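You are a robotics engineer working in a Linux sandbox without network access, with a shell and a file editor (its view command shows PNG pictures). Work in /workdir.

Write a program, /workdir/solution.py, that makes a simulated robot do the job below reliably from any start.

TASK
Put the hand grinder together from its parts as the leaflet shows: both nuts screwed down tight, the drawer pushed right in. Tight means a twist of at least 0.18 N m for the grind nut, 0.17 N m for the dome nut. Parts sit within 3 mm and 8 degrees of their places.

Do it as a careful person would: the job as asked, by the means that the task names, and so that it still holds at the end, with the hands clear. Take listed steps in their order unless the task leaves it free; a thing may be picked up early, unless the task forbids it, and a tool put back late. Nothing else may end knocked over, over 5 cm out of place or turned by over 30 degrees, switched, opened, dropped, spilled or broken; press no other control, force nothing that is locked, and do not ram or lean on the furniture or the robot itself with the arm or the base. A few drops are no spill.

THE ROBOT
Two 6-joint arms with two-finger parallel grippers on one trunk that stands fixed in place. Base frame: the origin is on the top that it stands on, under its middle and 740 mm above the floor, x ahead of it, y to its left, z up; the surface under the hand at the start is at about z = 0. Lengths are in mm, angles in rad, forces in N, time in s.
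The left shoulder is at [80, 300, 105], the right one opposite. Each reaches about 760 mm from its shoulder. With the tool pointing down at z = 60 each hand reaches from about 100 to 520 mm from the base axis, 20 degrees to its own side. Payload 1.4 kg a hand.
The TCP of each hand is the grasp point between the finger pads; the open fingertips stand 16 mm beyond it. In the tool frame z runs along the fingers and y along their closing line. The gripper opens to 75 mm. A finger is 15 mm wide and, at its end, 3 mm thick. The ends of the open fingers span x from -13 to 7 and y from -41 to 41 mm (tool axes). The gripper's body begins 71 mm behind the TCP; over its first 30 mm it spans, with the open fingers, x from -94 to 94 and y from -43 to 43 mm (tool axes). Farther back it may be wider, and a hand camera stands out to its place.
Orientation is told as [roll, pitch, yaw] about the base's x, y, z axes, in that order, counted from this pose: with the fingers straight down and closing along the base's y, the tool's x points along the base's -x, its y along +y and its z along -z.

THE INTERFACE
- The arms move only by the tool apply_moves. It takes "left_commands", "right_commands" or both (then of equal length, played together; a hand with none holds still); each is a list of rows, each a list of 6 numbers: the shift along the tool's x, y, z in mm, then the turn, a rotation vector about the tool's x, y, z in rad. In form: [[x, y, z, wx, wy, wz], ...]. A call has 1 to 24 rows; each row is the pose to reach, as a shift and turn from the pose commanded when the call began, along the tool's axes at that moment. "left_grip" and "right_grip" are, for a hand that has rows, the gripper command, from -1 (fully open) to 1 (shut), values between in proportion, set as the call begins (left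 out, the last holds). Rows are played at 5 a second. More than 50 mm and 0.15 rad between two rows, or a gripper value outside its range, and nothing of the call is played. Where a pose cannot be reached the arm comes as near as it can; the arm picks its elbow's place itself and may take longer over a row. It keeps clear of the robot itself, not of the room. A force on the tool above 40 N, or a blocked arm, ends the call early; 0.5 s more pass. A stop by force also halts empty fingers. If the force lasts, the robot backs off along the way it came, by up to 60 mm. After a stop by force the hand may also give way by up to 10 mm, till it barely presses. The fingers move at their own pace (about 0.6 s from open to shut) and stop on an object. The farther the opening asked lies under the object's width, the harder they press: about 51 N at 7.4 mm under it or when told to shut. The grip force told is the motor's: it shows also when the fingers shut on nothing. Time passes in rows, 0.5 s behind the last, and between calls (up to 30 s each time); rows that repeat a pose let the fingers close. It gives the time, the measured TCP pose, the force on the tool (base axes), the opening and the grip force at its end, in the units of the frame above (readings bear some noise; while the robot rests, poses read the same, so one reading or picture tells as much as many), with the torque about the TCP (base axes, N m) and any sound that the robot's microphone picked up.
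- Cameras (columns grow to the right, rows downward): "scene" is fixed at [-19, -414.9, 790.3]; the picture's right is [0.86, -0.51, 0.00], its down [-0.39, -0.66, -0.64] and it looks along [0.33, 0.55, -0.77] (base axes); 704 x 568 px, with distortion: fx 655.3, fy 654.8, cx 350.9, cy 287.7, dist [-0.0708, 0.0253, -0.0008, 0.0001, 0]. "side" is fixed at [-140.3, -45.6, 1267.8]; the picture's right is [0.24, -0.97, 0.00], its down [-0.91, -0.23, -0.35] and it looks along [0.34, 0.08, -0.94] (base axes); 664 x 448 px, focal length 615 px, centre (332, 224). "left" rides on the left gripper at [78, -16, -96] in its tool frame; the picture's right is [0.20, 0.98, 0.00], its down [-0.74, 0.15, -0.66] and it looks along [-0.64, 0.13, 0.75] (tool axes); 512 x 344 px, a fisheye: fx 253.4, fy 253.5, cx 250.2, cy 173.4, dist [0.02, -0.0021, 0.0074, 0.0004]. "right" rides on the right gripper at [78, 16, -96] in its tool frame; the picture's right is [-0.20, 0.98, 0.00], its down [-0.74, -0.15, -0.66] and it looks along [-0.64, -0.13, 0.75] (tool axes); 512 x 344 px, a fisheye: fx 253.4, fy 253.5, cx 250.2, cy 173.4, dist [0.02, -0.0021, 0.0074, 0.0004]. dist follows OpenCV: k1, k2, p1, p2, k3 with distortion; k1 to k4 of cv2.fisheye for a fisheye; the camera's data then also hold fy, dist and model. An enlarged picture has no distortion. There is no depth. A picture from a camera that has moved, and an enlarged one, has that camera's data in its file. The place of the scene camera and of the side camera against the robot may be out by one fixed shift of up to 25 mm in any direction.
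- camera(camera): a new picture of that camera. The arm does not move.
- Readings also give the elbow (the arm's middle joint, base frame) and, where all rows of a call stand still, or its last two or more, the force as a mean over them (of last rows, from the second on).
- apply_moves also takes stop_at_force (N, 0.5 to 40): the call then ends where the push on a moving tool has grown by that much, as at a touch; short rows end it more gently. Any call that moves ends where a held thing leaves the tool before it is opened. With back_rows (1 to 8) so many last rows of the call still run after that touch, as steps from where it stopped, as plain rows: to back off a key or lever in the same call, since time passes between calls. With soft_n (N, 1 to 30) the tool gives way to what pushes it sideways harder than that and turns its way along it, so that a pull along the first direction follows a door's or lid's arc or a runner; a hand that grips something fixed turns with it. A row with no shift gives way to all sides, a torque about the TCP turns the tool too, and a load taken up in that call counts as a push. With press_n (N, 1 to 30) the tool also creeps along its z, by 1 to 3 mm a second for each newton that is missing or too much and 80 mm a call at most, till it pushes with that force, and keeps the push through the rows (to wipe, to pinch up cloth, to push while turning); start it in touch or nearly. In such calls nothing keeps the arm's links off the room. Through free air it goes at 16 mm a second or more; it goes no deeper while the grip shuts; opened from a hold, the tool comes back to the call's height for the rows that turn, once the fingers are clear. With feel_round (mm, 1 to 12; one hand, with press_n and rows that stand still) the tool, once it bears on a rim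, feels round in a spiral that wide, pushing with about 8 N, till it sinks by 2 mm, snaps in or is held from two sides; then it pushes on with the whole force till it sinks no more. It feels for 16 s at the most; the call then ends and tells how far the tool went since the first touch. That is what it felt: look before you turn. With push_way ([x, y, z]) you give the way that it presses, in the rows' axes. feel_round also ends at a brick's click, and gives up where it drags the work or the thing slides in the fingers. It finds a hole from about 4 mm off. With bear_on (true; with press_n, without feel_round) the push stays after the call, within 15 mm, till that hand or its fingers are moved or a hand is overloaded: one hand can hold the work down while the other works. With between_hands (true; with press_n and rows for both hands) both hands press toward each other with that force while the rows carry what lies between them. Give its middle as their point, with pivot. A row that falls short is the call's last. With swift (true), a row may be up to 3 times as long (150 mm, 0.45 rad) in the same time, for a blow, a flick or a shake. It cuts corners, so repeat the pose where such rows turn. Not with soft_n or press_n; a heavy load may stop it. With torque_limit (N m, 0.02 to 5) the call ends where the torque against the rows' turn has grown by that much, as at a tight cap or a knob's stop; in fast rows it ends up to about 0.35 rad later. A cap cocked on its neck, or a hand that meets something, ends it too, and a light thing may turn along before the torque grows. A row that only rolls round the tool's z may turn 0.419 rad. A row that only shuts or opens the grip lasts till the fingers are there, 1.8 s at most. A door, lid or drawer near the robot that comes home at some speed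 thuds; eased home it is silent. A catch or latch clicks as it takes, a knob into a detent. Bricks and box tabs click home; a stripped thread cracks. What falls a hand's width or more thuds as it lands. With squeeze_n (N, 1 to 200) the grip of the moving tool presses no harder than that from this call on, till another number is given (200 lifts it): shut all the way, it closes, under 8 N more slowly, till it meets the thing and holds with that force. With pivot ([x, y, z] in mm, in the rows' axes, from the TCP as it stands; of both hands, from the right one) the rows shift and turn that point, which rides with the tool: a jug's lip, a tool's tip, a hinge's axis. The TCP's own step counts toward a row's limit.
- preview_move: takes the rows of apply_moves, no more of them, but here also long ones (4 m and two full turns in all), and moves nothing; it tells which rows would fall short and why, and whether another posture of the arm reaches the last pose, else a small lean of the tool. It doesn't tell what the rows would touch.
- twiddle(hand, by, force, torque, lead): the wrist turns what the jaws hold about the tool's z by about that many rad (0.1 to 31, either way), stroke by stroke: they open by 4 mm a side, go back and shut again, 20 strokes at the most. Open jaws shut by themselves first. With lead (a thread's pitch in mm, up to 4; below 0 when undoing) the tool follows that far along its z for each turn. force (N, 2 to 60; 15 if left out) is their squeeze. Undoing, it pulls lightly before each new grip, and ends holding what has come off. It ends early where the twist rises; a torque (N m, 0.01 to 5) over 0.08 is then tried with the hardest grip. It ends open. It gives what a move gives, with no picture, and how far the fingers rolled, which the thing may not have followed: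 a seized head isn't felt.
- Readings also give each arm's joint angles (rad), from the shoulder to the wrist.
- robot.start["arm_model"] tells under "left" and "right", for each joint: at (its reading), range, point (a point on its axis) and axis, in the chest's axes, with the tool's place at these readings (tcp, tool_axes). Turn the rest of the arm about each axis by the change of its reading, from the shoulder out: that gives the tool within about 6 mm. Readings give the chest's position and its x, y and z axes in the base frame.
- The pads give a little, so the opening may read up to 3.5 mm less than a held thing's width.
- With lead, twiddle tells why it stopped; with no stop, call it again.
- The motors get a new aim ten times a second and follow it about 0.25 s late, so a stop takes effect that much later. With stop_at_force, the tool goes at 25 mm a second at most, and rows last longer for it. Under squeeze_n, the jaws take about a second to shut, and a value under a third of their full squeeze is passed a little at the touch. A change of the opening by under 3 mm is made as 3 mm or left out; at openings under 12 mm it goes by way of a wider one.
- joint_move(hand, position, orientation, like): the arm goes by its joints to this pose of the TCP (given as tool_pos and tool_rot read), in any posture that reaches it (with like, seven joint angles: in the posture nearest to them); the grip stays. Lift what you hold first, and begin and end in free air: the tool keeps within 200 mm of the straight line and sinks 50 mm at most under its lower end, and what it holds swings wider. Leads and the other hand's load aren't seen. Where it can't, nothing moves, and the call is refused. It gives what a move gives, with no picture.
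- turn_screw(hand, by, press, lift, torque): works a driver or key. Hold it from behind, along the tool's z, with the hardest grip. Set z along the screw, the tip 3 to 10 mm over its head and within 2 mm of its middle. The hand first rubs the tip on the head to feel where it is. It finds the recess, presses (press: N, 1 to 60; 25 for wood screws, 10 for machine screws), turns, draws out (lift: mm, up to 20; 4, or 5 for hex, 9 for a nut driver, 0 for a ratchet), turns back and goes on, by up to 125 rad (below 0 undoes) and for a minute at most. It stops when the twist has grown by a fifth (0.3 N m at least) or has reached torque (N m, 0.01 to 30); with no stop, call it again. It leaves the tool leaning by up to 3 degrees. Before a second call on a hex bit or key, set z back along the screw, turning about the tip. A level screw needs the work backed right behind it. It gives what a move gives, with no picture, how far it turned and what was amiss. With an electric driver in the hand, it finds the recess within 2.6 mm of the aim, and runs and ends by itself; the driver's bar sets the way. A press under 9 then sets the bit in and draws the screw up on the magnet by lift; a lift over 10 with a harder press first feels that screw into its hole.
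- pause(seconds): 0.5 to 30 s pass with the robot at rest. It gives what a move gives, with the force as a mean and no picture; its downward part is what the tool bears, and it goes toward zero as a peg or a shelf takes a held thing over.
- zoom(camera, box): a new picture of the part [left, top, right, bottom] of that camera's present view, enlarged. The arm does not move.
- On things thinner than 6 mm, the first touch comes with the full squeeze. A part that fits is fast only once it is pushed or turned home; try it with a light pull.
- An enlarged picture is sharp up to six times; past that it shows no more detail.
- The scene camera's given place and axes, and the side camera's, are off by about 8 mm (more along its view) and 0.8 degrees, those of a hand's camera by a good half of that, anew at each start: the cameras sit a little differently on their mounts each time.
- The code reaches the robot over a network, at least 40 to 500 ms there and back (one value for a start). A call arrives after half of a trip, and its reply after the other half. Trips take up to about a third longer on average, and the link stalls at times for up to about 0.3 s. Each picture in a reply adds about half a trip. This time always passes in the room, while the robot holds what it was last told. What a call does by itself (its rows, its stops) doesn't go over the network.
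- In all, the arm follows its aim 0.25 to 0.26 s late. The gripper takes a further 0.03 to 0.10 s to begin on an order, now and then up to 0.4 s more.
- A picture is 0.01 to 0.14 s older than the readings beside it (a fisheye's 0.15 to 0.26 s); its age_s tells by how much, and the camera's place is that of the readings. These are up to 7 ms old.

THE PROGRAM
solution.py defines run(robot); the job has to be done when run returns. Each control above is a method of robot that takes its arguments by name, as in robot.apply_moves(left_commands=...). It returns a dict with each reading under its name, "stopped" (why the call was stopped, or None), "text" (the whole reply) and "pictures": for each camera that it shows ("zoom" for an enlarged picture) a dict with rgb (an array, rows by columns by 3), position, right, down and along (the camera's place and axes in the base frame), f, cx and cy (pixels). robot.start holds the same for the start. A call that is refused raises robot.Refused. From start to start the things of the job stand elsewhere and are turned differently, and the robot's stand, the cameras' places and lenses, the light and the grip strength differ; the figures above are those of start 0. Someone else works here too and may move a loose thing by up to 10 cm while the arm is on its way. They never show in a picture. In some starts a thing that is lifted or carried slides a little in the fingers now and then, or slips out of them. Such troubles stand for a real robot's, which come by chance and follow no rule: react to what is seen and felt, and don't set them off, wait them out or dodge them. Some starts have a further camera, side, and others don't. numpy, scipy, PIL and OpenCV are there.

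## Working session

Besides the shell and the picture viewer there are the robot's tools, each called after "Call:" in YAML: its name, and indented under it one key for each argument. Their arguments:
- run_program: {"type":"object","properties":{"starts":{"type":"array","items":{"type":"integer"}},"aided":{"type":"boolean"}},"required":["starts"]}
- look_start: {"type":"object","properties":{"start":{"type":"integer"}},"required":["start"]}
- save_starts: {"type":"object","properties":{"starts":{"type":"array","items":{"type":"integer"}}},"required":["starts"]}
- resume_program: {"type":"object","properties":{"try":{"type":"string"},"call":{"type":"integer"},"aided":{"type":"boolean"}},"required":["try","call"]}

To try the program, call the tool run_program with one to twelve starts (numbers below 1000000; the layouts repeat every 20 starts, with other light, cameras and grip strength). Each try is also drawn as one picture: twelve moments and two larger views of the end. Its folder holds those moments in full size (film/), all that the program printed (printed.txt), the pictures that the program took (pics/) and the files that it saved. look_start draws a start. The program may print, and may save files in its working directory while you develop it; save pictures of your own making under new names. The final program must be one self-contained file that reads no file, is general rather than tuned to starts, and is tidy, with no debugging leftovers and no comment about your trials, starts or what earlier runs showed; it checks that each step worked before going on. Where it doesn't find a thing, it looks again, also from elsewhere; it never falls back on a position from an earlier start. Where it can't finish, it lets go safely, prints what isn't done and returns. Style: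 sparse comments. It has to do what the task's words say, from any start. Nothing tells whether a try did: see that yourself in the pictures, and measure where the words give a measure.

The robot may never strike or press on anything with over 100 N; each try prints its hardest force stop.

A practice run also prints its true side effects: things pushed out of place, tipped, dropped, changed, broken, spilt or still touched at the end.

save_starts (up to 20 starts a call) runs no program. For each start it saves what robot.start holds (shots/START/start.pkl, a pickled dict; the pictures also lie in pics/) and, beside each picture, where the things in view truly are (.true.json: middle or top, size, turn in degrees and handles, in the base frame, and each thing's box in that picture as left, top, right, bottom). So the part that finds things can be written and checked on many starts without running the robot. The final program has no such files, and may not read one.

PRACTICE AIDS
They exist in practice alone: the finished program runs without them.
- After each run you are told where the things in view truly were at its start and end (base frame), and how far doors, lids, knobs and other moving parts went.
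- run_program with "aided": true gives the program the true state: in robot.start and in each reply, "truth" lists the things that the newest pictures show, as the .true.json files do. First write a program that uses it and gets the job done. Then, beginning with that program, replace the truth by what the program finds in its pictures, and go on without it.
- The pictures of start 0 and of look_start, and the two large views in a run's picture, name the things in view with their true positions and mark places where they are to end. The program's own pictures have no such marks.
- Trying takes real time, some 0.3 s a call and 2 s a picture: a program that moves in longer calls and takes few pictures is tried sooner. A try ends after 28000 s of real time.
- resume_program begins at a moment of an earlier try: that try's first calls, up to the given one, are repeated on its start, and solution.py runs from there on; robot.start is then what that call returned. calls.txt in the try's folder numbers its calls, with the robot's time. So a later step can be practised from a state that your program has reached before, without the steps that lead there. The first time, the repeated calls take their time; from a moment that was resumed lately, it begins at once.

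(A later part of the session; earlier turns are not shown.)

View /workdir/pics/m177.png

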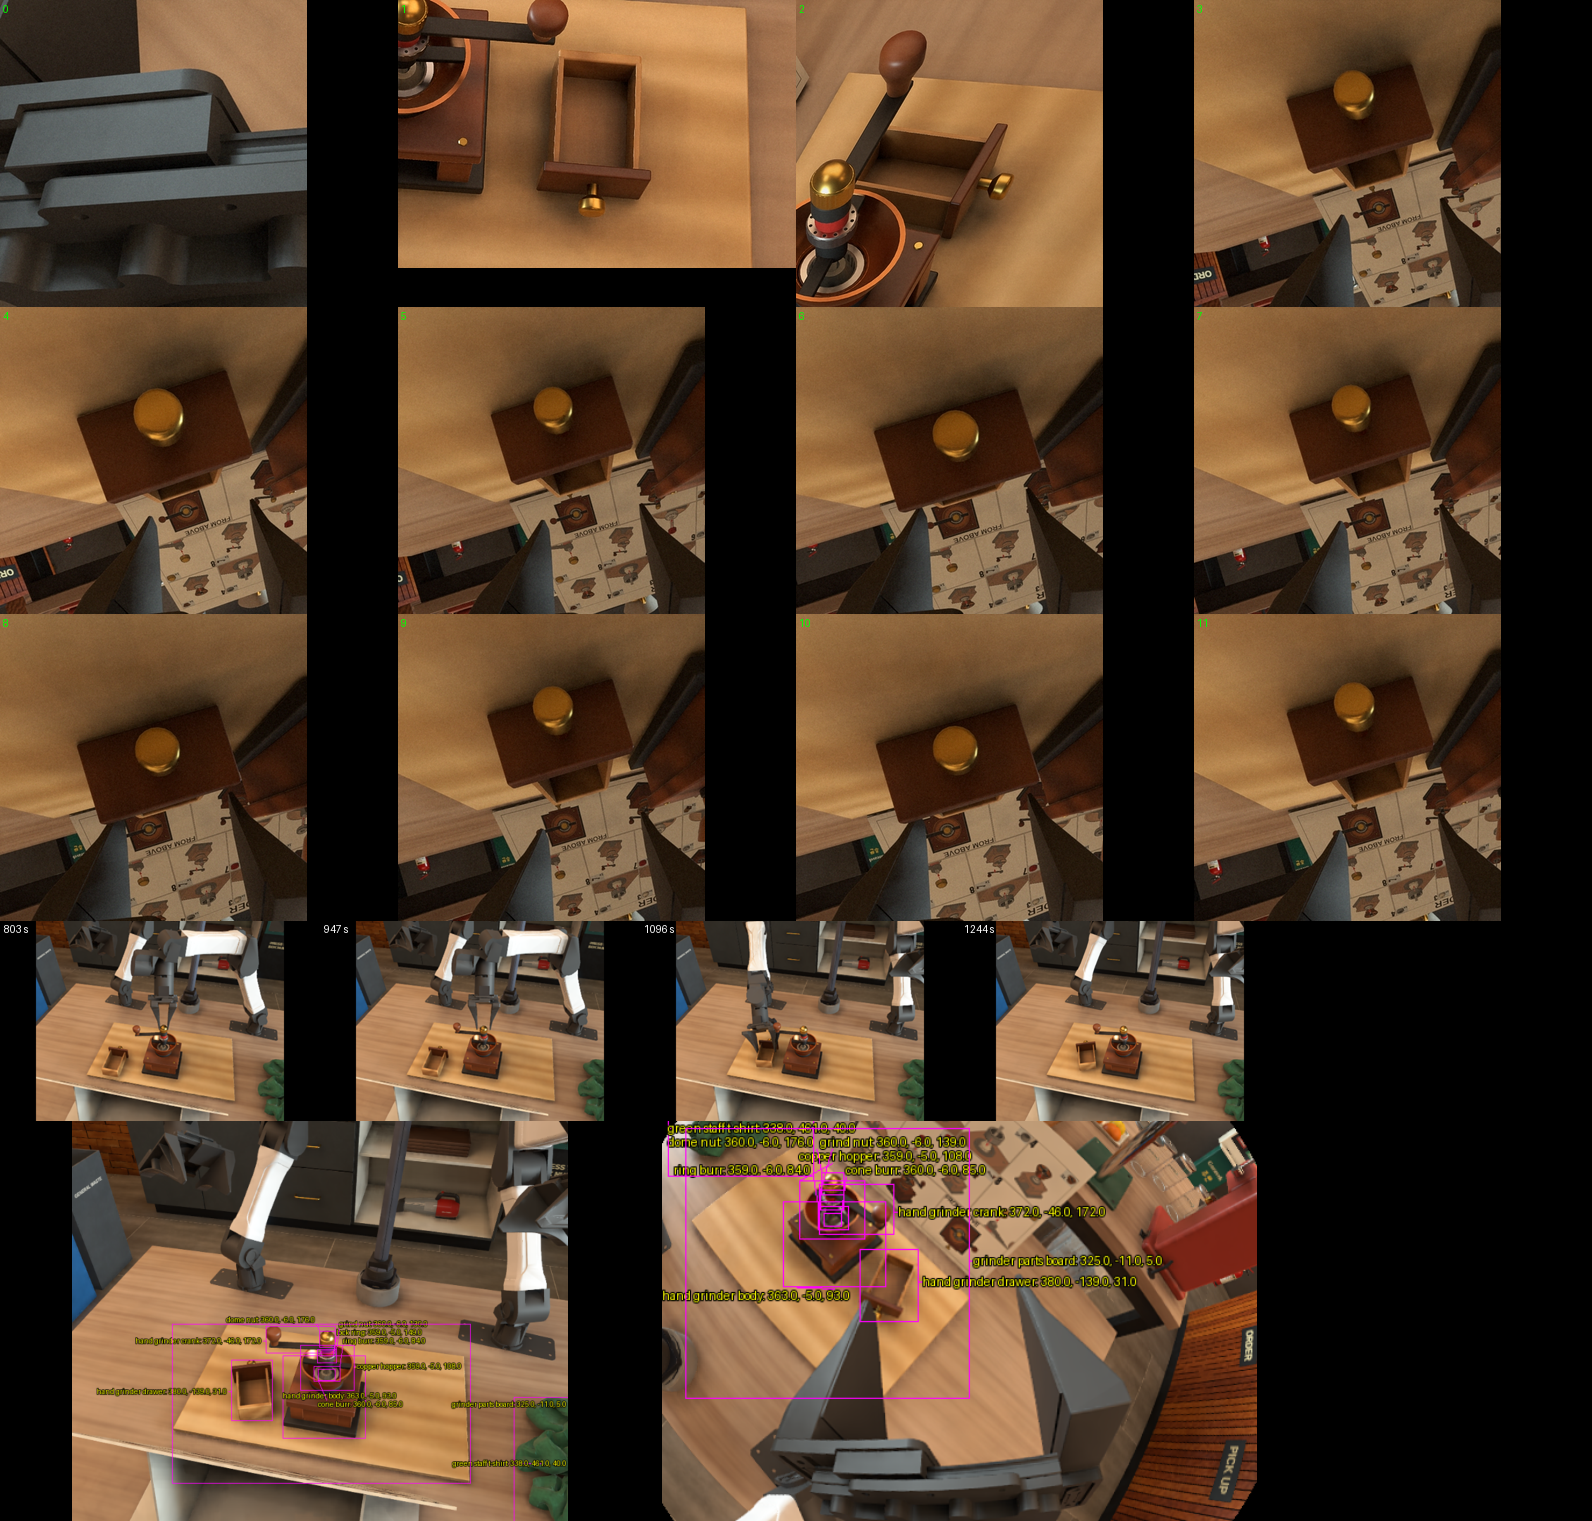

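```bash
cd /workdir; wc -l src/*; cat src/planner.py
```

```text
      0 src/__pycache__
    208 src/arms.py
    144 src/core.py
    578 src/job.py
    242 src/planner.py
    183 src/shapes.py
    304 src/survey.py
    163 src/vision.py
    296 src/world.py
   2118 total
from survey import *

# ---------------------------------------------------------------- choosing grips

# Where a part is gripped, and its seat in the body. The rest are distances out from that seat along its way:
# where it is let go, where it first has to be in line, and where it is clear of the body.
Fit = collections.namedtuple("Fit", "width contacts seat way release mouth clear")
FITS = {
    "cone burr": Fit(29, [(0, 0, 7), (0, 0, 11)], Z * 64.5, Z, 9, 101.5, 118),
    "ring burr": Fit(44, [(0, 0, 15), (0, 0, 19)], Z * 64, Z, 2.5, 14, 118),
    "hopper": Fit(20, [(0, 0, 45.5)], Z * 72, Z, 1, 63.5, 110),
    "grind nut": Fit(30, [(0, 0, 7), (0, 0, 10)], Z * 124, Z, 7.5, 42, 58),
    "lock ring": Fit(20, [(0, 0, 7), (0, 0, 10)], Z * 134, Z, 1.5, 32, 48),
    "crank": Fit(22.8, [(0, 0, 9.8)], Z * 144, Z, .3, 22, 38),
    "dome nut": Fit(24, [(0, 0, 7.5), (0, 0, 11)], Z * 156, Z, 7, 10, 26),
    "drawer": Fit(58.2, [(0, 33, 25), (0, 48, 25)], np.array([0, -52, 14]), -Y, 47, 88.4, 108),
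}
AFTER_CRANK = ("dome nut", "drawer")
SPARE = 16
HOVER = 45 * Z
REGRASP = 2.5
KNOB = np.array([0, -23.6, 21.5])
Grips = collections.namedtuple("Grips", "poses kinds widths costs taken", defaults=[False])


def pinch(point, yaw, tilt, depth=3):
    """The tool with its pads on a point, depth mm back from the fingertips."""
    return shift(point) @ pointing(yaw, tilt) @ shift((-2, 0, depth - 16))


def grips_on(name, skew=0, turn=0):
    """All grips on a part, in its own frame. Those of one kind differ only by the part's symmetry."""
    fit, rows = FITS[name], []
    yaws = {"crank": circle(4), "drawer": circle(2) + np.pi / 2}.get(name, circle(24)) + turn
    tilts = np.arange(-40, 61, 10) if name in ("hopper", "drawer") else np.arange(-180, 180, 10)
    for (second, point), depth, tilt in itertools.product(enumerate(fit.contacts), (3, 6), tilts * DEG):
        shallow = (depth < 6) * (1.7 if second and name in TINTS else .4)
        cost = .5 * min(abs(tilt - .65), 1) + .8 * second + shallow + 2 * abs(skew)
        rows.append((shift(point) @ spin(Z, yaws) @ spin(X, skew) @ pinch(0 * Z, 0, tilt, depth), fit.width, cost))
    if name in TINTS:
        height = np.ptp(PIECES[name][0].grid[..., 2])
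        rows.append((shift(Z * height / 2) @ spin(Z, yaws) @ spin(X, np.pi / 2) @ DOWN @ shift(-8 * Z), height, 1))
    poses, widths, costs = zip(*rows)
    kinds = np.arange(len(rows) * len(yaws)) // (len(yaws) if name in TINTS else 1)
    grips = Grips(np.vstack(poses), kinds, np.repeat(widths, len(yaws)), np.repeat(costs, len(yaws)))
    if name == "drawer":
        # the fingers have to close past its front, which is wider than its box
        edges = [(np.interp(z, FINGER[:, 4], x), 0, z) for x in FINGER.T[:2] for z in range(-59, 17, 3)]
        grips.costs[hull_distance(apply(grips.poses, edges), *DRAWER_FRONT.hull).min(1) < 4] = np.inf
    return grips


class Planner:
    def __init__(self, world, arms):
        self.world, self.arms, self.failures = world, arms, []

    def strain(self, arm, tools, way, widths, solids):
        """How awkward it is to bring the tool to each pose from out along a way; inf where it cannot be done."""
        q = self.world.joints_for(arm.hand, shift(way * np.array([[0], [.3], [1]]))[:, None] @ tools)
        room = joint_room(q).min(0)
        cost, i = np.full(len(tools), np.inf), np.flatnonzero(room > .05)
        touch = [name for name in solids if name in ("board", "body", "it") or self.world.holders.get(name) == "body"]
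        others = {name: pieces for name, pieces in solids.items() if name != "it"}
        gaps = arm.gaps(q[:, i].reshape(-1, 6), widths[1], others, touch).reshape(3, -1).min(0)
        cost[i] = np.where(gaps > 2, np.maximum(22 - gaps, 0) / 20, np.inf)
        i = np.flatnonzero(cost < np.inf)
        shut = arm.gaps(q[0, i], widths[0], solids, touch)
        wide = arm.gaps(q[:, i].reshape(-1, 6), widths[1], solids, touch).reshape(3, -1).min(0)
        cost[i] += np.where(np.minimum(shut, wide) > 0, 3 * np.maximum(.3 - room[i], 0) + .12 * np.abs(q[0, i, 4:]).sum(1), np.inf)
        for hand, T in self.failures:
            cost += 1.5 * (hand == arm.hand) * np.exp(-norm(tools[:, :3, 3] - T[:3, 3]) / 60 - norm(norm(tools[:, :3, :3] - T[:3, :3])))
        return cost

    def costs(self, arm, name, T, grips, solids, way=HOVER):
        cost, solids = grips.costs.astype(float), {**solids, "it": [] if grips.taken else self.world.pieces(name, T)}
        for width in np.unique(grips.widths):
            i = (grips.widths == width) & (cost < np.inf)
            cost[i] += self.strain(arm, T @ grips.poses[i], way, (width + 3, min(width + SPARE, 75)), solids)
        return cost

    def mount_costs(self, arm, name, grips, solids, body):
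        """For each grip, the cost of fitting the part, and the turn about its own axis at which that is best done."""
        fit, turns = FITS[name], circle(2 if name == "hopper" else 1)
        if name == "crank":
            # gripped across its arm, the crank droops and jams
            grips = grips._replace(costs=np.where(np.abs(grips.poses[:, 0, 1]) > .7, grips.costs, np.inf))
        gone = [part for part in list(FITS)[:list(FITS).index(name)] if self.world.holders.get(part) != "body"]
        solids = {key: pieces for key, pieces in solids.items() if key not in gone}
        place, way = body @ shift(fit.seat + fit.way * fit.release), body[:3, :3] @ fit.way * (fit.clear - fit.release)
        costs = np.array([self.costs(arm, name, place @ spin(Z, turn), grips, solids, way) for turn in turns])
        return costs.min(0), turns[costs.argmin(0)]

    def surroundings(self, *without):
        """What stands about once the idle arm is parked."""
        world = self.world
        parked = {arm.hand: arm_pieces(arm.hand, world.frames(arm.hand, arm.lookouts[0]), 75) for arm in self.arms}
        return {**world.solids(without), **parked}

    def with_crank(self, solids):
        return {**solids, "body": solids["body"] + self.world.pieces("crank", self.world.pose("body") @ shift(FITS["crank"].seat))}

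    def stays_within_reach(self, name):
        """Whether a part can still be gripped once the crank stands out from the shaft."""
        solids, T = self.with_crank(self.surroundings(name, "crank")), self.world.pose(name)
        return sum(np.isfinite(self.costs(arm, name, T, grips_on(name), solids)).sum() for arm in self.arms) > 3

    def rests(self, name, solids):
        """Poses in which a part could be put down to be gripped anew."""
        world, shape = self.world, self.world.shapes[name]
        grid = np.array([(x, y, 25.) for x in range(160, 421, 15) for y in range(-240, 271, 15)])
        free = np.min([hull_distance(grid, *piece.hull) for key, pieces in solids.items() if key != "board" for piece in pieces], 0)
        usable = (np.abs(world.beyond_board(grid)) > shape.radius + 10) & (world.beyond_board(grid) < shape.radius + 60)
        usable &= apply(inv(world.pose("leaflet")), grid)[:, 1] < -60
        merit = np.where(usable, 4 * np.minimum(free - shape.radius, 50), -999)
        spots = {np.argmax(merit - norm(grid[:, :2] - (290, y))) for y in (-100, 0, 100)}
        turns = spin(Z, circle(12))
        ways = [SAME, *(turns @ spin(Y, np.pi / 2))] if name in TINTS else list(turns)
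        roll = world.pose(name)[2, 1]
        if name == "crank" and abs(roll) > .7:
            ways += list(turns @ spin(X, np.sign(roll) * 76 * DEG))
        return [world.laid(name, shift(grid[i] - apply(R, shape.middle)) @ R) for i in spots for R in ways]

    def by_kind(self, grips, costs):
        """The least cost of each kind of grip, for each arm."""
        return np.array([costs(arm).reshape(grips.kinds[-1] + 1, -1).min(1) for arm in self.arms])

    def detours(self, name, solids):
        """Rests, what each kind of grip costs there, and what it costs to get from each to the part's seat."""
        solids = self.with_crank(solids) if name in AFTER_CRANK else solids
        grips, rests = grips_on(name), self.rests(name, solids)
        goal = self.by_kind(grips, lambda arm: self.mount_costs(arm, name, grips, solids, self.world.pose("body"))[0])
        tables = np.array([self.by_kind(grips, lambda arm: self.costs(arm, name, T, grips, solids)) for T in rests])
        for _ in range(3):
            onward = (tables + goal).min((1, 2))
            goal = np.minimum(goal, (tables + onward[:, None, None]).min(0) + REGRASP)
        return rests, onward, goal

    def choose_grip(self, name, daring=0):
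        """The arm, the grip and its width that lead best to the part's seat. If there is none, the margins are cut."""
        for arm in self.arms:
            arm.daring, arm.setbacks = daring, arm.setbacks * (daring < 8)
        grips, solids, T = grips_on(name), self.surroundings(name), self.world.pose(name)
        here, poses = np.full((2, len(grips.poses)), np.inf), np.array([grips.poses] * 2)
        for skew, turn in itertools.product((0, .15, -.15, .3, -.3), (0, .17, -.17)):
            # in a tight spot, a part is gripped a little askew
            if here.min() > 1.5:
                skewed = grips_on(name, skew, turn)
                costs = np.array([self.costs(arm, name, T, skewed, solids) for arm in self.arms])
                here, poses = np.minimum(here, costs), np.where((costs < here)[..., None, None], skewed.poses, poses)
        goal = self.by_kind(grips, lambda arm: self.mount_costs(arm, name, grips, solids, self.world.pose("body"))[0])
        total = here + goal[:, grips.kinds]
        if total.min() > REGRASP + 1.5 and here.min() < np.inf:
            total = here + self.detours(name, solids)[2][:, grips.kinds]
        if total.min() == np.inf:
            if daring < 8:
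                return self.choose_grip(name, daring + 4)
            self.world.forget(name)
            raise Trouble(f"the {name} cannot be gripped")
        side, i = np.unravel_index(total.argmin(), total.shape)
        say("grip", name, self.arms[side].hand, total.min(), here[side, i], (here + goal[:, grips.kinds]).min(), "phi", slant(-grips.poses[i][:3, 2]) / DEG,
            "tilt", slant(-(T @ grips.poses[i])[:3, 2]) / DEG, grips.widths[i])
        return self.arms[side], poses[side, i], grips.widths[i]

    def held(self, arm):
        """The present grip, for each turn of the part about its axis that leaves it the same."""
        turns = circle(24 if arm.load in TINTS else 1)
        poses = spin(Z, turns) @ inv(self.world.pose(arm.load)) @ arm.pose
        return turns, Grips(poses, 0 * turns, 0 * turns + arm.width + 1, 0 * turns, True)

    def choose_approach(self, arm):
        """The turn at which the held part can be fitted; None if it has to be gripped anew."""
        (turns, grips), solids = self.held(arm), self.surroundings(arm.load)
        for slack in (0, 3):
            costs, own = self.mount_costs(arm, arm.load, grips, solids, shift(Z * slack) @ self.world.pose("body"))
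            if costs.min() < 4.5:
                return (turns + own)[costs.argmin()]
        return None

    def choose_rest(self, arm):
        """A pose to let go of the held part in, as little above the ground as the fingers allow."""
        (turns, grips), solids = self.held(arm), self.surroundings(arm.load)
        rests, onward, _ = self.detours(arm.load, solids)
        options = []
        for height in (1, 3, 5, 8, 12, 20):
            for T, rest in zip(shift(Z * height) @ rests, np.minimum(onward, 20) + height):
                if not options or rest < min(options, key=first)[0]:
                    costs = self.costs(arm, arm.load, T, grips, solids)
                    options.append((costs.min() + rest, T @ spin(Z, turns[costs.argmin()])))
        cost, T = min(options, key=first)
        if cost == np.inf:
            raise Trouble(f"there is no place for the {arm.load}")
        return T

    def widest_arc(self, point, tilts, widths, solids):
        """The arm, the tilt and the falling yaws of the longest turn that a hand can make about an upright axis."""
        best = (0, None, None, [])
        for arm, tilt in itertools.product(self.arms, tilts):
            yaws = heading(point - arm_base(arm.hand)) + np.linspace(1.7, -1.7, 35)
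            cost = self.strain(arm, pinch(point, yaws, tilt), 8 * Z, widths, solids)
            for good, run in itertools.groupby(range(len(yaws)), lambda i: cost[i] < 1.4):
                run = list(run)
                if good and len(run) > 4:
                    best = max(best, ((2 - cost[run]).sum(), arm, tilt, yaws[run]), key=first)
        return best[1:]

    def easiest(self, T, tools, extra, *conditions):
        """The cost, the arm and the best of some tool poses, which are given in the frame of a thing at T."""
        costs = np.array([self.strain(arm, T @ tools, *conditions) for arm in self.arms]) + extra
        side, i = np.unravel_index(costs.argmin(), costs.shape)
        return costs.min(), self.arms[side], tools[i]

    def choose_crank_grip(self, sweep):
        yaw, tilt = np.array(list(itertools.product(circle(24), (.3, .5, .7, .9)))).T
        T, tools = self.world.pose("crank"), pinch((84, 0, 25), yaw, tilt, 5)
        after = [self.strain(arm, T @ spin(Z, sweep) @ tools, HOVER, (28, 42), self.surroundings("crank")) for arm in self.arms]
        return self.easiest(T, tools, after + np.abs(np.sin(yaw)), HOVER, (28, 42), self.surroundings())

    def choose_drawer_grip(self, body, solids):
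        roll, tilt = np.array(list(itertools.product(np.linspace(-.8, .8, 9), (.8, .9, 1)))).T
        tools = shift(KNOB) @ spin(Y, roll) @ pinch(0 * Z, np.pi / 2, tilt, 4)
        return self.easiest(body @ shift(FITS["drawer"].seat), tools, np.abs(roll), -55 * body[:3, 1], (18, 42), solids)

    def choose_turn(self):
        """How far the body has to be turned for the crank and the drawer to go on."""
        world, totals = self.world, []
        angles = np.array(sorted(range(-165, 181, 15), key=abs)) * DEG
        for angle in angles:
            body, solids, total = world.pose("body") @ spin(Z, angle), self.surroundings(*PARTS), .5 * abs(angle) + .8 * (angle != 0)
            solids["body"] = world.pieces("body", body)
            for name, fit in FITS.items():
                if name in ("crank", "drawer"):
                    total += min(self.mount_costs(arm, name, grips_on(name), solids, body)[0].min() for arm in self.arms)
                if name != "drawer":
                    solids["body"] += world.pieces(name, body @ shift(fit.seat))
            runway = apply(body, [(x, -185, 20) for x in (-40, 40)])
            if min(hull_distance(runway, *solids[name][0].hull).min() for name in ("leaflet", "trunk")) < 10:
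                total = np.inf
            totals.append(total + self.choose_drawer_grip(body, solids)[0])
            if totals[0] < 3:
                break
        say("turn costs", np.array(totals))
        return angles[np.argmin(totals)]wc: src/__pycache__: Is a directory
```

```bash
cd /workdir; sed -n 1,420p src/job.py
```

```text
from planner import *

# ---------------------------------------------------------------- the job

PITCH = 1.25
TIGHTENING = .26, .26, .32  # N m: a nut has to stop two strokes, and a third adds a margin
DRIVEN = ("grind nut", "dome nut", "drawer")
LEADS = {"hopper": 2 * DEG, "crank": 3 * DEG}  # a nut drags the part under it round a little
# the pads' height on a nut, and their least heights over its seat, clear of the part below, for running and for tightening
NUT_GRIPS = {"grind nut": (7, 7, 7), "dome nut": (8.5, 11.2, 9.8)}
DROOP = {"crank": 7, "drawer": 2}
PECKS = np.array([(0, 0), (0, 0), (1, 0), (-1, 0), (2, 0), (-2, 0), (0, 0), (0, 1), (0, -1), (1, 1), (-1, -1), (1, -1), (-1, 1)])


class Job:
    def __init__(self, robot):
        self.world = World(robot)
        self.arms = [Arm(self.world, hand) for hand in SIDES]
        self.survey, self.planner = Survey(self.world, self.arms), Planner(self.world, self.arms)
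        self.crank_clamped_at, self.crank_drags = np.inf, 0
        self.snags = Trouble, robot.Refused, ValueError, LookupError, ArithmeticError

    def other(self, arm):
        return self.arms[arm is self.arms[0]]

    def cameras(self, arm):
        return [self.other(arm).hand, arm.hand, *sorted(self.world.lenses.keys() - SIDES.keys())]

    def find(self, *names):
        """Search for what is not known. A part that has fallen may also have landed on its way in."""
        world, lost = self.world, [name for name in names if name not in self.world.anchors]
        if not self.survey.search("body"):
            raise Trouble("the body was not found")
        for name in lost:
            if name not in world.anchors and world.holders.get(name):
                self.survey.park(0)
                world.put(name, self.place(name, FITS[name].mouth), spreads(1, 1), "body")
                if self.look_at_seat(self.arms[0], name, 0) < .54:
                    world.forget(name)
            if not self.survey.search(name):
                raise Trouble(f"the {name} was not found")
            out, aside, _, turn = self.misfit(name)
            if 0 < out < FITS[name].mouth and aside < 16 and abs(turn) < .3:
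                world.put(name, world.pose(name), spreads(1.5, 3), "body")

    def way(self, name):
        return self.world.pose("body")[:3, :3] @ FITS[name].way

    def place(self, name, out=0, turn=0):
        """A part's pose so far out from its seat."""
        return self.world.pose("body") @ shift(FITS[name].seat + FITS[name].way * out) @ spin(Z, turn)

    def misfit(self, name):
        """How far a part is out along its way, how far beside that way, and its tilt and turn against the body."""
        T, way = inv(self.place(name)) @ self.world.pose(name), FITS[name].way
        turn = 0 if name in TINTS else wrap(heading(T[:3, 0]), np.pi * (1 if name == "hopper" else 2))
        return T[:3, 3] @ way, norm(np.cross(T[:3, 3], way)), slant(T[:3, 2]), turn

    def check_body(self, arm):
        """Make sure where the body is. False if it had to be searched for."""
        world = self.world
        world.loosen("body", spreads(1.5, 1) * LEVEL)
        for camera in self.cameras(arm):
            if world.look(camera, "body", least=.48) > .48:
                say("body", camera, world.scores())
                return True
        say("body lost", world.scores())
        self.survey.find_body_again()
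        return False

    def check_held(self, arm, name):
        if arm.load != name or arm.width < 5:
            self.world.forget(name)
            raise Trouble(f"the {name} is not in the hand")

    def look_in_hand(self, arm, name):
        """Measure how the part sits in the fingers, however far it has slid. False if that does not show."""
        world, shape = self.world, self.world.shapes[name]
        self.check_held(arm, name)
        world.let_swivel(name, DROOP.get(name, 0))
        for camera, least in (arm.hand, FOUND), (self.other(arm).hand, .55):
            picture = world.picture(camera, world.middle(name), shape.radius + 12) or world.picture(camera)
            for spread in spreads(.7, 3), spreads(2, 5), spreads(4, 12):
                world.loosen(name, spread)
                score = world.measure(camera, picture, name, least=least)
                say("in hand", camera, world.scores(), apply(inv(arm.pose), world.middle(name)), slant(world.pose(name)[:3, 2]) / DEG)
                if score > least:
                    return True
        return False

    def take(self, name):
        world = self.world
        arm, grip, width = self.planner.choose_grip(name)
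        planned = world.pose(name) @ grip
        self.planner.failures.append((arm.hand, planned))
        self.other(arm).park()
        arm.travel(shift(HOVER) @ planned, min(width + SPARE, 75))
        if world.holders[name] != "body":
            if not self.survey.inspect(name, arm.hand):
                self.planner.failures.pop()
                raise Trouble(f"the {name} is not where it was")
            change = step_between(planned, world.pose(name) @ grip)
            if norm(change[:3]) > 12 or norm(change[3:]) > 8 * DEG:
                self.planner.failures.pop()
                return None
            if not arm.glide(shift(14 * Z) @ world.pose(name) @ grip, hold=1):
                raise Trouble(f"the hand met something above the {name}")
            world.loosen(name, spreads(.5, 1))
            if world.look(arm.hand, name, least=.35) < .3:
                say("low look", world.scores())
                raise Trouble(f"the {name} does not show between the fingers")
            say("low look", world.scores(), step_between(planned, world.pose(name) @ grip))
        goal = world.pose(name) @ grip
        if not arm.glide(shift(2 * Z) @ goal, pace=8, hold=1):
            raise Trouble(f"the hand met something at the {name}")
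        arm.settle(goal, (1.5, 1.5, .8))
        say("at grip", step_between(goal, arm.pose))
        arm.grip(0, 6, squeeze_n=25)
        say("width", arm.width)
        if not width - 5 < arm.width < width + 2:
            world.loosen(name, spreads(4, 6))
            raise Trouble(f"the {name} was not gripped")
        # the pads centre the part and turn it flat against them
        T = world.pose(name) @ grip
        closing, pad = arm.pose[:3, 1], apply(T, PADS)
        T = nudge(T, pad, np.r_[closing * (closing @ (arm.pose[:3, 3] - pad)), np.cross(T[:3, 1], closing)])
        away = self.way(name) * (FITS[name].clear - self.misfit(name)[0]) + 2 * Z if world.holders[name] else HOVER
        world.put(name, T @ inv(grip), spreads(.8, 2), arm.hand)
        arm.move(away, hold=1)
        self.check_held(arm, name)
        self.planner.failures.pop()
        return arm

    def let_go(self, arm, name, holder, away):
        T = self.world.pose(name)
        arm.grip(min(arm.width + 14, 75), 4)
        self.world.put(name, T, spreads(3, 5), holder)
        arm.move(away, pace=20)

    def put_down(self, arm, name):
        world, rest = self.world, self.planner.choose_rest(arm)
        arm.travel(shift(HOVER) @ rest @ inv(world.pose(name)) @ arm.pose)
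        self.look_in_hand(arm, name)
        goal = shift(Z * (world.drop(name, rest) - world.drop(name, world.pose(name)))) @ arm.pose
        arm.glide(shift(3 * Z) @ goal, pace=10, hold=1)
        arm.settle(goal, (4, 4, 1))
        self.let_go(arm, name, None, HOVER)
        self.survey.inspect(name, arm.hand)

    def sight(self, arm, name):
        """Measure a held part against the shaft's top or the drawer's opening, till their offset is sure."""
        world, shape = self.world, self.world.shapes[name]
        for k, camera in enumerate(self.cameras(arm)):
            own = camera == arm.hand
            target, reach = ((0, -52, 32), 60) if name == "drawer" else (Z * (SHAFT_TOP - 12), 22) if own else (Z * (SHAFT_TOP - 35), 60)
            focus, middle = apply(world.pose("body"), target), world.middle(name)
            picture = world.picture(camera, (focus + middle) / 2, norm(focus - middle) / 2 + max(shape.radius, reach * .8) + 6)
            world.measure(camera, picture, "body", focus, reach)
            if not own:
                world.measure_fingers(camera, picture, arm.hand)
            if world.measure(camera, picture, name) < FOUND and own and not self.look_in_hand(arm, name):
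                raise Trouble(f"the {name} does not show in the hand")
            say("sight", camera, world.scores(), apply(inv(self.place(name)), world.pose(name)[:3, 3]), world.uncertainty(name, "body"))
            if k and world.uncertainty(name, "body") < .7:
                break

    def mount(self, arm, name, turn):
        world, fit = self.world, FITS[name]
        turn += LEADS.get(name, 0)

        def tool(out, aside=(0, 0)):
            across = unit(np.cross(self.way(name), arm.pose[:3, 1]))
            offset = np.c_[across, np.cross(self.way(name), across)] @ aside + 1.5 * Z * (name == "drawer")
            return shift(offset) @ self.place(name, out, turn) @ inv(world.pose(name)) @ arm.pose

        def take_aim(spread, droop):
            world.loosen(name, spread)
            world.let_swivel(name, DROOP.get(name, 0) * droop)
            self.sight(arm, name)
            if norm(step_between(arm.pose, tool(0))[3:]) > 20 * DEG:
                raise Trouble(f"the {name} has turned in the fingers")

        if not self.check_body(arm):
            return
        self.planner.failures.append((arm.hand, tool(fit.release)))
        arm.travel(tool(fit.clear))
        self.check_held(arm, name)
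        if not self.check_body(arm):
            return
        take_aim(spreads(.7, 2), 1)
        arm.glide(tool(fit.clear), pace=8)
        for k, aside in enumerate(PECKS * (.8 if name == "dome nut" else 2.1)):
            arm.glide(tool(fit.mouth + 5, aside), pace=12, hold=1)
            arm.settle(tool(fit.mouth + 5, aside))
            if k in (0, 1, 6):
                world.loosen("body", spreads(.7, .3) * LEVEL * (k > 0))
                take_aim(*((spreads(1, 2.5), 1) if k else (spreads(.3, .5), .33)))
                arm.settle(tool(fit.mouth + 4, aside))
            depth = max(fit.mouth - 9, fit.release)
            arm.move(self.way(name) * (depth - 2 - self.misfit(name)[0]), pace=3, hold=1)
            if self.misfit(name)[0] > (fit.mouth + depth) / 2 - .7:
                arm.move(-4 * self.way(name), pace=2, hold=1)  # the joints' friction alone may have held it back
            self.check_held(arm, name)
            say("peck", aside, depth, np.array(self.misfit(name)))
            if self.misfit(name)[0] < (fit.mouth + depth) / 2:
                break
        else:
            arm.glide(tool(fit.clear))
            raise Trouble(f"the {name} does not go on")
        self.planner.failures.pop()
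        if depth > fit.release:
            arm.glide(tool(fit.release, aside), pace=7, hold=1)
        if self.misfit(name)[0] > fit.release + 1:
            arm.move(-3 * self.way(name), pace=2, hold=1)
        say("lowered", np.array(self.misfit(name)))
        self.check_held(arm, name)
        if self.misfit(name)[0] > fit.release + 14 or self.misfit(name)[1] > 7:
            world.loosen((arm.hand, "base"), spreads(5, .3))
            arm.move(self.way(name) * (fit.clear - self.misfit(name)[0]))
            raise Trouble(f"the {name} went astray")
        self.let_go(arm, name, "body", HOVER + 30 * self.way(name) if name == "drawer" else Z * (fit.clear - fit.release))
        if self.look_at_seat(arm, name, fit.release * (name in DRIVEN)) < FOUND and not name.endswith("burr"):
            world.forget(name)

    def look_at_seat(self, arm, name, lowest=None):
        """Measure a part on its way in, between where it was last known and where it may have sunk to. Gives how well it shows."""
        world, (last, _, _, turn) = self.world, self.misfit(name)
        outs = [last] if lowest is None else np.linspace(lowest, last, int(abs(last - lowest) / 6 + 1.7))
        focus, pictures = apply(self.place(name, np.mean(outs), turn), world.shapes[name].middle), []
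        round_shaft = np.r_[np.cross(Z, focus - world.pose("body")[:3, 3]), Z] * .1 * (name in LEADS)
        for camera in self.cameras(arm):
            picture = world.picture(camera, focus, 75)
            if world.measure(camera, picture, "body", focus, 70) > FOUND:
                pictures.append((camera, picture))

        def scores(out, order, least):
            world.put(name, self.place(name, out, turn), spreads(1.5 + 2 * np.abs(self.way(name)), 4), "body")
            world.loosen_along(name, round_shaft)
            return [world.measure(*pictures[i], name, least=least) for i in order]

        trials = np.array([scores(out, range(len(pictures)), np.inf) for out in outs])
        best = norm(trials).argmax()
        shown = [score for score in scores(outs[best], np.argsort(-trials[best]), FOUND) if score][:2]
        say("seat", name, [camera[:2] for camera, _ in pictures], world.scores(), np.array(self.misfit(name)) / [1, 1, DEG, DEG], world.uncertainty(name, "body"))
        return np.mean(shown) if shown and self.misfit(name)[0] > -4 else 0

    def is_on(self, name):
        if self.world.holders[name] != "body":
            return False
        out, aside, tilt, turn = self.misfit(name)
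        if name in DRIVEN:
            return out < FITS[name].release + (15 if name == "drawer" else 2.5) and aside < 5
        return out < 2.5 and aside < 3 and tilt < (10 if name == "crank" else 6) * DEG and abs(turn - LEADS.get(name, 0)) < 5 * DEG

    def recover(self):
        """Get the hands up and clear; a part that is still held stays held."""
        for arm in self.arms:
            if arm.load and arm.width < 5:
                self.world.forget(arm.load)
            with contextlib.suppress(*self.snags):
                if not arm.load and self.world.reply[arm.hand + "_grip_force"] > 3:
                    arm.grip(min(arm.width + 14, 75))
                arm.rise()

    def retry(self, step, *details, tries=10):
        """Repeat a step till it reports that it is done."""
        for _ in range(tries):
            try:
                if step(*details):
                    return
            except self.snags as trouble:
                print("Trying again:", trouble)
                isinstance(trouble, Trouble) or __import__("traceback").print_exc(file=__import__("sys").stdout)  # dev
                self.recover()
        raise Trouble("it did not work in several tries")

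    def fetch(self, name):
        """The arm that has the part, taking it if need be; None if the grip has to be chosen anew."""
        try:
            arm = next((arm for arm in self.arms if arm.load == name), None) or self.take(name)
        finally:
            for each in self.arms:
                each.daring = 0
        if arm and not self.look_in_hand(arm, name):
            return self.put_down(arm, name)
        return arm

    def make_room(self):
        """Move away what the crank would put out of reach."""
        self.find(*AFTER_CRANK)
        for name in AFTER_CRANK:
            if self.world.holders[name] or not self.planner.stays_within_reach(name):
                arm = self.fetch(name)
                if not arm:
                    return False
                self.put_down(arm, name)
        return True

    def fit(self, name):
        world = self.world
        self.find(name)
        if self.is_on(name):
            return True
        if name in ("ring burr", "lock ring") and world.pose(name)[2, 2] < 0 and not world.holders[name]:
            world.put(name, turned_over(world.shapes[name], world.pose(name)), spreads(3, 5))
        arm = self.fetch(name)
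        if arm:
            turn = self.planner.choose_approach(arm)
            if turn is None:
                self.put_down(arm, name)
            else:
                self.mount(arm, name, turn)
        return name in world.anchors and self.is_on(name)

    def reach_arc(self, name, point, tilts, width, solids):
        """Bring an open hand round a thing on the shaft, ready for the longest turn."""
        arm, tilt, yaws = self.planner.widest_arc(point(), tilts, (width, width + 14), solids)
        if arm is None:
            raise Trouble(f"there is no room to turn the {name}")
        say("arc", arm.hand, tilt, yaws[[0, -1]])
        self.other(arm).park()
        middle = yaws[len(yaws) // 2]
        above = Z * (self.world.pose("body")[2, 3] + SHAFT_TOP + 40 - point()[2])
        arm.travel(pinch(point() + above, middle, max(tilt, .6)), width + 24)
        if not self.check_body(arm):
            raise Trouble("the body is not where it was")
        self.world.look(arm.hand, "body")
        arm.glide(pinch(point() + above, middle, max(tilt, .6)))
        arm.glide(pinch(point() + 4 * Z, middle, tilt), hold=1)
        return arm, tilt, yaws

    def look_at_nut(self, arm, name):
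        """Measure a nut, with the parts under it, from the hand that stands round it."""
        world = self.world
        world.loosen(name, spreads([.1, .1, 1], .3))
        world.loosen((arm.hand, "wander"), world.WANDER)
        picture = world.picture(arm.hand, world.middle(name), 55)
        world.measure(arm.hand, picture, "body", world.middle(name), 45)
        for part in ("hopper", "lock ring", name):
            if world.holders.get(part) == "body":
                world.measure(arm.hand, picture, part)

    def screw(self, name, short=0):
        """Run a nut down stroke by stroke, and tighten it unless it is to stop short of its seat."""
        world, width = self.world, FITS[name].width
        if not self.fit(name):
            return False
        out, (height, running, tightening) = self.misfit(name)[0], NUT_GRIPS[name]
        firm = out < .5

        def point():
            return self.place(name, max(out + height, tightening + min(self.crank_drags, 2) * .7 if firm else running))[:3, 3]

        def arc(yaws):
            return world.joints_for(arm.hand, shift(lead) @ pinch(point(), yaws, tilt))

        arm, tilt, yaws = self.reach_arc(name, point, (.55, .7), width, self.planner.surroundings(name))
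        at, lead, held, tight, misses = len(yaws) // 2, np.zeros(3), False, 0, 0
        for stroke in range(45):
            arm.follow(arc(yaws[at::-1]), wait=3, hold=1, swing=.14, opening=width + 14)
            if stroke % 5 == 0 or not held:
                was = apply(inv(arm.pose), world.middle(name))  # dev
                self.look_at_nut(arm, name)
                say("height", world.scores(), out, self.misfit(name)[0], apply(inv(arm.pose), world.middle(name)) - was)
                out, wander = self.misfit(name)[0], world.value((arm.hand, "wander"))
            world.state[world.slots[arm.hand, "wander"]] = wander  # the same posture has the same error
            goal = pinch(point(), yaws[0], tilt)
            arm.settle(goal, (2.5, 2.5, 1.5 if out > 2 else 1))
            lead = np.clip(arm.aim()[:3, 3] - goal[:3, 3], -3, 3)
            arm.grip(0, 4, squeeze_n=50 if firm else 25)
            before, free = arm.pose, True
            miss, gripped = step_between(goal, arm.pose)[:3], arm.width  # dev
            if width - 6 < arm.width < width + 1.5:
                span, swing, limit = (yaws[:9], .035, TIGHTENING[tight]) if firm else (yaws, .13, .15)
                free = arm.follow(arc(span), swing=swing, torque_limit=limit)
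            held, turned = width - 6 < arm.width < width + 1.5, -step_between(before, arm.pose)[5]
            at = int(np.clip(round(turned / .1), 0, len(yaws) - 1))
            say("stroke", stroke, firm, free, out, "turned", turned, "w", gripped, arm.width, miss)
            sunk = min(turned / (2 * np.pi) * PITCH, max(out, 0))
            world.anchors[name] = shift(-Z * sunk) @ world.anchors[name]
            out, misses = out - sunk, misses + (not held)
            if held:
                tight = tight + 1 if tight == 2 or (firm and not free) else 0
                firm = not free or (out < .3 and not firm)
            if tight == 3 or misses == 2 or (short and out < short):
                break
        arm.follow(arc(np.linspace(yaws[at], yaws[len(yaws) // 2], 12)), wait=3, opening=width + 14)
        arm.move(Z * (SHAFT_TOP + 40 - FITS[name].seat[2] - height))
        if self.look_at_seat(arm, name) < FOUND and not held:
            world.forget(name)
            return False
        return self.misfit(name)[0] < 2 and (tight >= 2 or short > 0)

    def crank_turn(self):
        """How far the crank is turned against the body. Unless it shows plainly where it was, look all round the shaft."""
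        world, arm = self.world, self.arms[0]
        self.survey.park(0)
        if self.look_at_seat(arm, "crank") < SURE:
            self.check_body(arm)
            hub, handle = self.place("crank", 15)[:3, 3], Shape(PIECES["crank"][1:])
            views = [self.survey.view(camera, hub, 110, 200, world.picture(camera), "crank") for camera in self.cameras(arm)]
            best = max(self.place("crank", 0, circle(90)), key=lambda T: sum(view.match(handle, T, 4)[0] for view in views))
            say("round", np.array([sum(view.match(handle, T, 4)[0] for view in views) for T in self.place("crank", 0, circle(90))]))
            world.put("crank", best, spreads(1, 3), "body")
            if self.look_at_seat(arm, "crank") < FOUND:
                raise Trouble("the crank does not show")
        return self.misfit("crank")[3]

    def line_up_crank(self):
        """The loose crank creeps round as the nut is run down; take it back by its knob."""
        world, turn = self.world, self.crank_turn()

        def sweep():
            return np.clip(LEADS["crank"] - self.misfit("crank")[3], -.7, .7)

        if abs(sweep()) < 2.5 * DEG:
            return True
        cost, arm, grip = self.planner.choose_crank_grip(sweep())
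        if cost == np.inf:
            return abs(turn) < 8 * DEG
```

```bash
cd /workdir; sed -n 420,900p src/job.py; cat dev/t60.py; cat dev/rp.py
```

```text
            return abs(turn) < 8 * DEG
        arm.travel(shift(HOVER) @ world.pose("crank") @ grip, 42)
        if self.check_body(arm):
            world.look(arm.hand, "crank")
            goal = world.pose("crank") @ grip
            arm.glide(goal, hold=1)
            arm.settle(goal, (1.5, 1.5, 1.5))
            arm.grip(0, 6, squeeze_n=15)
            say("crank knob", arm.hand, cost, arm.width, step_between(goal, arm.pose))
            if arm.width > 15:
                back = world.pose("body") @ spin(Z, np.linspace(0, sweep(), 12)) @ inv(world.pose("body"))
                arm.follow(world.joints_for(arm.hand, back @ arm.aim()), pace=3, hold=1)
                arm.settle(back[-1] @ goal, (1, 1, 2), 3)
                world.put("crank", back[-1] @ world.pose("crank"), spreads(1, 2), "body")
            arm.grip(42)
            arm.move(HOVER)
        return False

    def slacken(self, name):
        """Undo a nut by part of a turn."""
        world, width = self.world, FITS[name].width

        def point():
            return self.place(name, NUT_GRIPS[name][2])[:3, 3]

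        arm, tilt, yaws = self.reach_arc(name, point, (.55, .7), width, self.planner.surroundings(name))
        self.look_at_nut(arm, name)
        arc = pinch(point(), yaws[len(yaws) // 2::-1], tilt)
        arm.settle(arc[0], (2, 2, 1.5))
        arm.grip(0, 4, squeeze_n=200)
        arm.follow(world.joints_for(arm.hand, arc), swing=.07)
        held = arm.width > width - 6
        arm.follow(world.joints_for(arm.hand, arc[::-1]), wait=3, opening=width + 14)
        arm.move(HOVER)
        return held

    def check_crank(self):
        """If the crank has been pushed round, it may have taken the dome nut with it."""
        turn = self.crank_turn()
        if abs(turn) < 6.5 * DEG and turn < self.crank_clamped_at + 2.5 * DEG:
            self.crank_clamped_at = turn
            return True
        self.crank_clamped_at, self.crank_drags = -np.inf, self.crank_drags + 1
        self.retry(self.slacken, "dome nut")
        self.retry(self.line_up_crank)
        self.retry(self.screw, "dome nut")
        self.crank_clamped_at = np.inf
        return False

    def push_drawer(self):
        """Take the drawer by its knob, so that it does not droop and jam, and slide it home."""
        world = self.world
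        if not self.fit("drawer"):
            return False
        cost, arm, tool = self.planner.choose_drawer_grip(world.pose("body"), self.planner.surroundings("drawer"))
        if cost == np.inf:
            raise Trouble("the drawer's knob is out of reach")

        def at_knob():
            return shift(apply(world.pose("drawer"), KNOB) - apply(self.place("drawer"), KNOB)) @ self.place("drawer") @ tool

        def left_to_go():
            return -apply(inv(self.place("drawer")) @ arm.pose @ inv(tool), KNOB)[1] + KNOB[1]

        self.other(arm).park()
        arm.travel(shift(HOVER) @ at_knob(), 38)
        if not self.check_body(arm):
            return False
        world.look(arm.hand, "drawer")
        arm.glide(at_knob(), hold=1)
        arm.settle(at_knob(), (1.5, 1.5, 1.5))
        arm.grip(0, 6, squeeze_n=20)
        say("knob", arm.hand, cost, arm.width, left_to_go())
        inward, out = world.pose("body")[:3, 1], self.misfit("drawer")[0]
        if 12 < arm.width < 20:
            for mark in np.linspace(out, 2, int(out / 16) + 2):
                arm.move(inward * max(left_to_go() - mark, 0), pace=4, hold=1)
                arm.settle(shift(Z) @ self.place("drawer", mark) @ tool, (3, 3, 1.2), 3)
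                say("slid", mark, left_to_go(), step_between(self.place("drawer", mark) @ tool, arm.pose), world.reply[arm.hand + "_ft_force"])
                if left_to_go() > mark + 8:
                    break
            else:
                arm.follow(arm.bearing(self.place("drawer") @ tool[None], 6 * inward), pace=4, hold=2)
                say("pushed", step_between(self.place("drawer") @ tool, arm.pose), world.reply[arm.hand + "_ft_force"])
            world.put("drawer", self.place("drawer", max(left_to_go(), 0)), spreads(2, 3), "body")
            arm.follow(arm.bearing(arm.pose[None], 1.5 * inward), pace=6)
        arm.grip(44)
        arm.move(HOVER / 2 - 35 * inward)
        arm.move(HOVER / 2, opening=75)
        return self.look_at_seat(arm, "drawer") > FOUND and self.misfit("drawer")[0] < 1.7

    def turn_body(self):
        """Take the weight off the body's feet by its shaft, and turn it till its opening can be reached."""
        world = self.world
        self.find()
        angle = self.planner.choose_turn()
        if angle == 0:
            return True

        def point():
            return apply(world.pose("body"), Z * (SHAFT_TOP - 52))

        arm, tilt, yaws = self.reach_arc("body", point, (.33,), 20, self.planner.surroundings())
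        sweep = min(abs(angle), np.ptp(yaws)) * np.sign(angle)
        arc = pinch(point(), yaws[len(yaws) // 2] + np.linspace(-sweep, sweep, 21) / 2, tilt)
        arm.follow(world.joints_for(arm.hand, arc[10::-1]), hold=1)
        arm.settle(arc[0], (1.5, 1.5, 3))
        arm.grip(0, 6, squeeze_n=200)
        say("shaft", arm.width, sweep, step_between(arc[0], arm.pose))
        if arm.width > 5:
            for force in (10, 14, 16, 18):
                arm.follow(arm.bearing(arc[:1], force * Z), pace=6, hold=1)
                say("lifted", force, arm.width, step_between(arc[0], arm.pose), world.reply[arm.hand + "_ft_force"])
                if arm.pose[2, 3] > arc[0, 2, 3] + 10:
                    break
            arm.follow(arm.bearing(arc, force * Z), swing=.07, hold=1)
            say("swung", arm.width, step_between(arc[-1], arm.pose), world.reply[arm.hand + "_ft_force"], world.reply[arm.hand + "_wrist_torque"])
            arm.follow(arm.bearing(arc[-1:], 0 * Z), pace=4, hold=1)
        arm.grip(75)
        arm.glide(pinch(point() + 92 * Z, yaws[len(yaws) // 2], .6))
        expected = world.pose("body") @ spin(Z, sweep)  # dev
        self.survey.find_body_again()
        say("turned", angle, step_between(expected, world.pose("body")), world.pose("body")[:3, 3])
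        return False

    def steps(self):
        yield "the body turned to where it can be worked on", self.turn_body
        for name in FITS:
            if name == "drawer":
                yield "the crank checked", self.check_crank
            if name == "crank":
                yield "room made for the crank", self.make_room
            yield f"the {name} fitted", self.fit, name
            if name == "dome nut":
                yield "the dome nut run down", self.screw, name, 1.1
                yield "the crank lined up", self.line_up_crank
            if name.endswith("nut"):
                yield f"the {name} tightened", self.screw, name
        yield "the drawer pushed in", self.push_drawer
        yield "the crank checked again", self.check_crank

    def run(self):
        steps = list(self.steps())
        try:
            self.retry(self.survey.begin, tries=3)
            while steps:
                self.retry(*steps[0][1:])
                print("Done:", steps.pop(0)[0], flush=True)
        except self.snags as trouble:
            print(f"Stopped, as {trouble}. Not done:", "; ".join(step[0] for step in steps))
        for arm in self.arms:
            with contextlib.suppress(*self.snags):
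                if arm.load:
                    self.put_down(arm, arm.load)
        self.survey.park(0)


def run(robot):
    Job(robot).run()
from rp import *
import io
for r in sorted(glob.glob('/workdir/runs/060_*/ck13.pkl')):
    J=ck(r.split('/')[-2],13);W=J.world;o=[]
    for a in range(-160,181,20):
        W.put('crank',J.place('crank',0,a*DEG),spreads(1,1),'body')
        c,arm,_=J.planner.choose_crank_grip(np.clip(-a*DEG,-.7,.7));o.append('%s%.1f'%(arm.hand[0],c))
    print(r.split('/')[-2],*o)
from aided import *
import job,json,glob
from job import *
import __main__;__main__.Refused=KeyError
def ck(run,k):
    d=glob.glob(f'/workdir/runs/{run}*')[0];J,n,_=pickle.load(open(f'{d}/ck{k}.pkl','rb'));J.world.shapes.update(SH);J.world.__dict__.setdefault("commands",{a.hand:a.__dict__.get("command") for a in J.arms});return J
def pic(run,call):
    d=glob.glob(f'/workdir/runs/{run}*')[0];C=[int(l.split()[0]) for l in open(d+'/calls.txt') if l.split()[3] in('zoom','camera')]
    F=[f for f in sorted(glob.glob(d+'/pics/*.json'),key=lambda f:int(f.split('/')[-1].split('_')[0])) if '/000_' not in f]
    f=F[C.index(call)-len(C)];P=json.load(open(f));P['rgb']=cv2.imread(f[:-4]+'png')[...,::-1].copy();return P
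```

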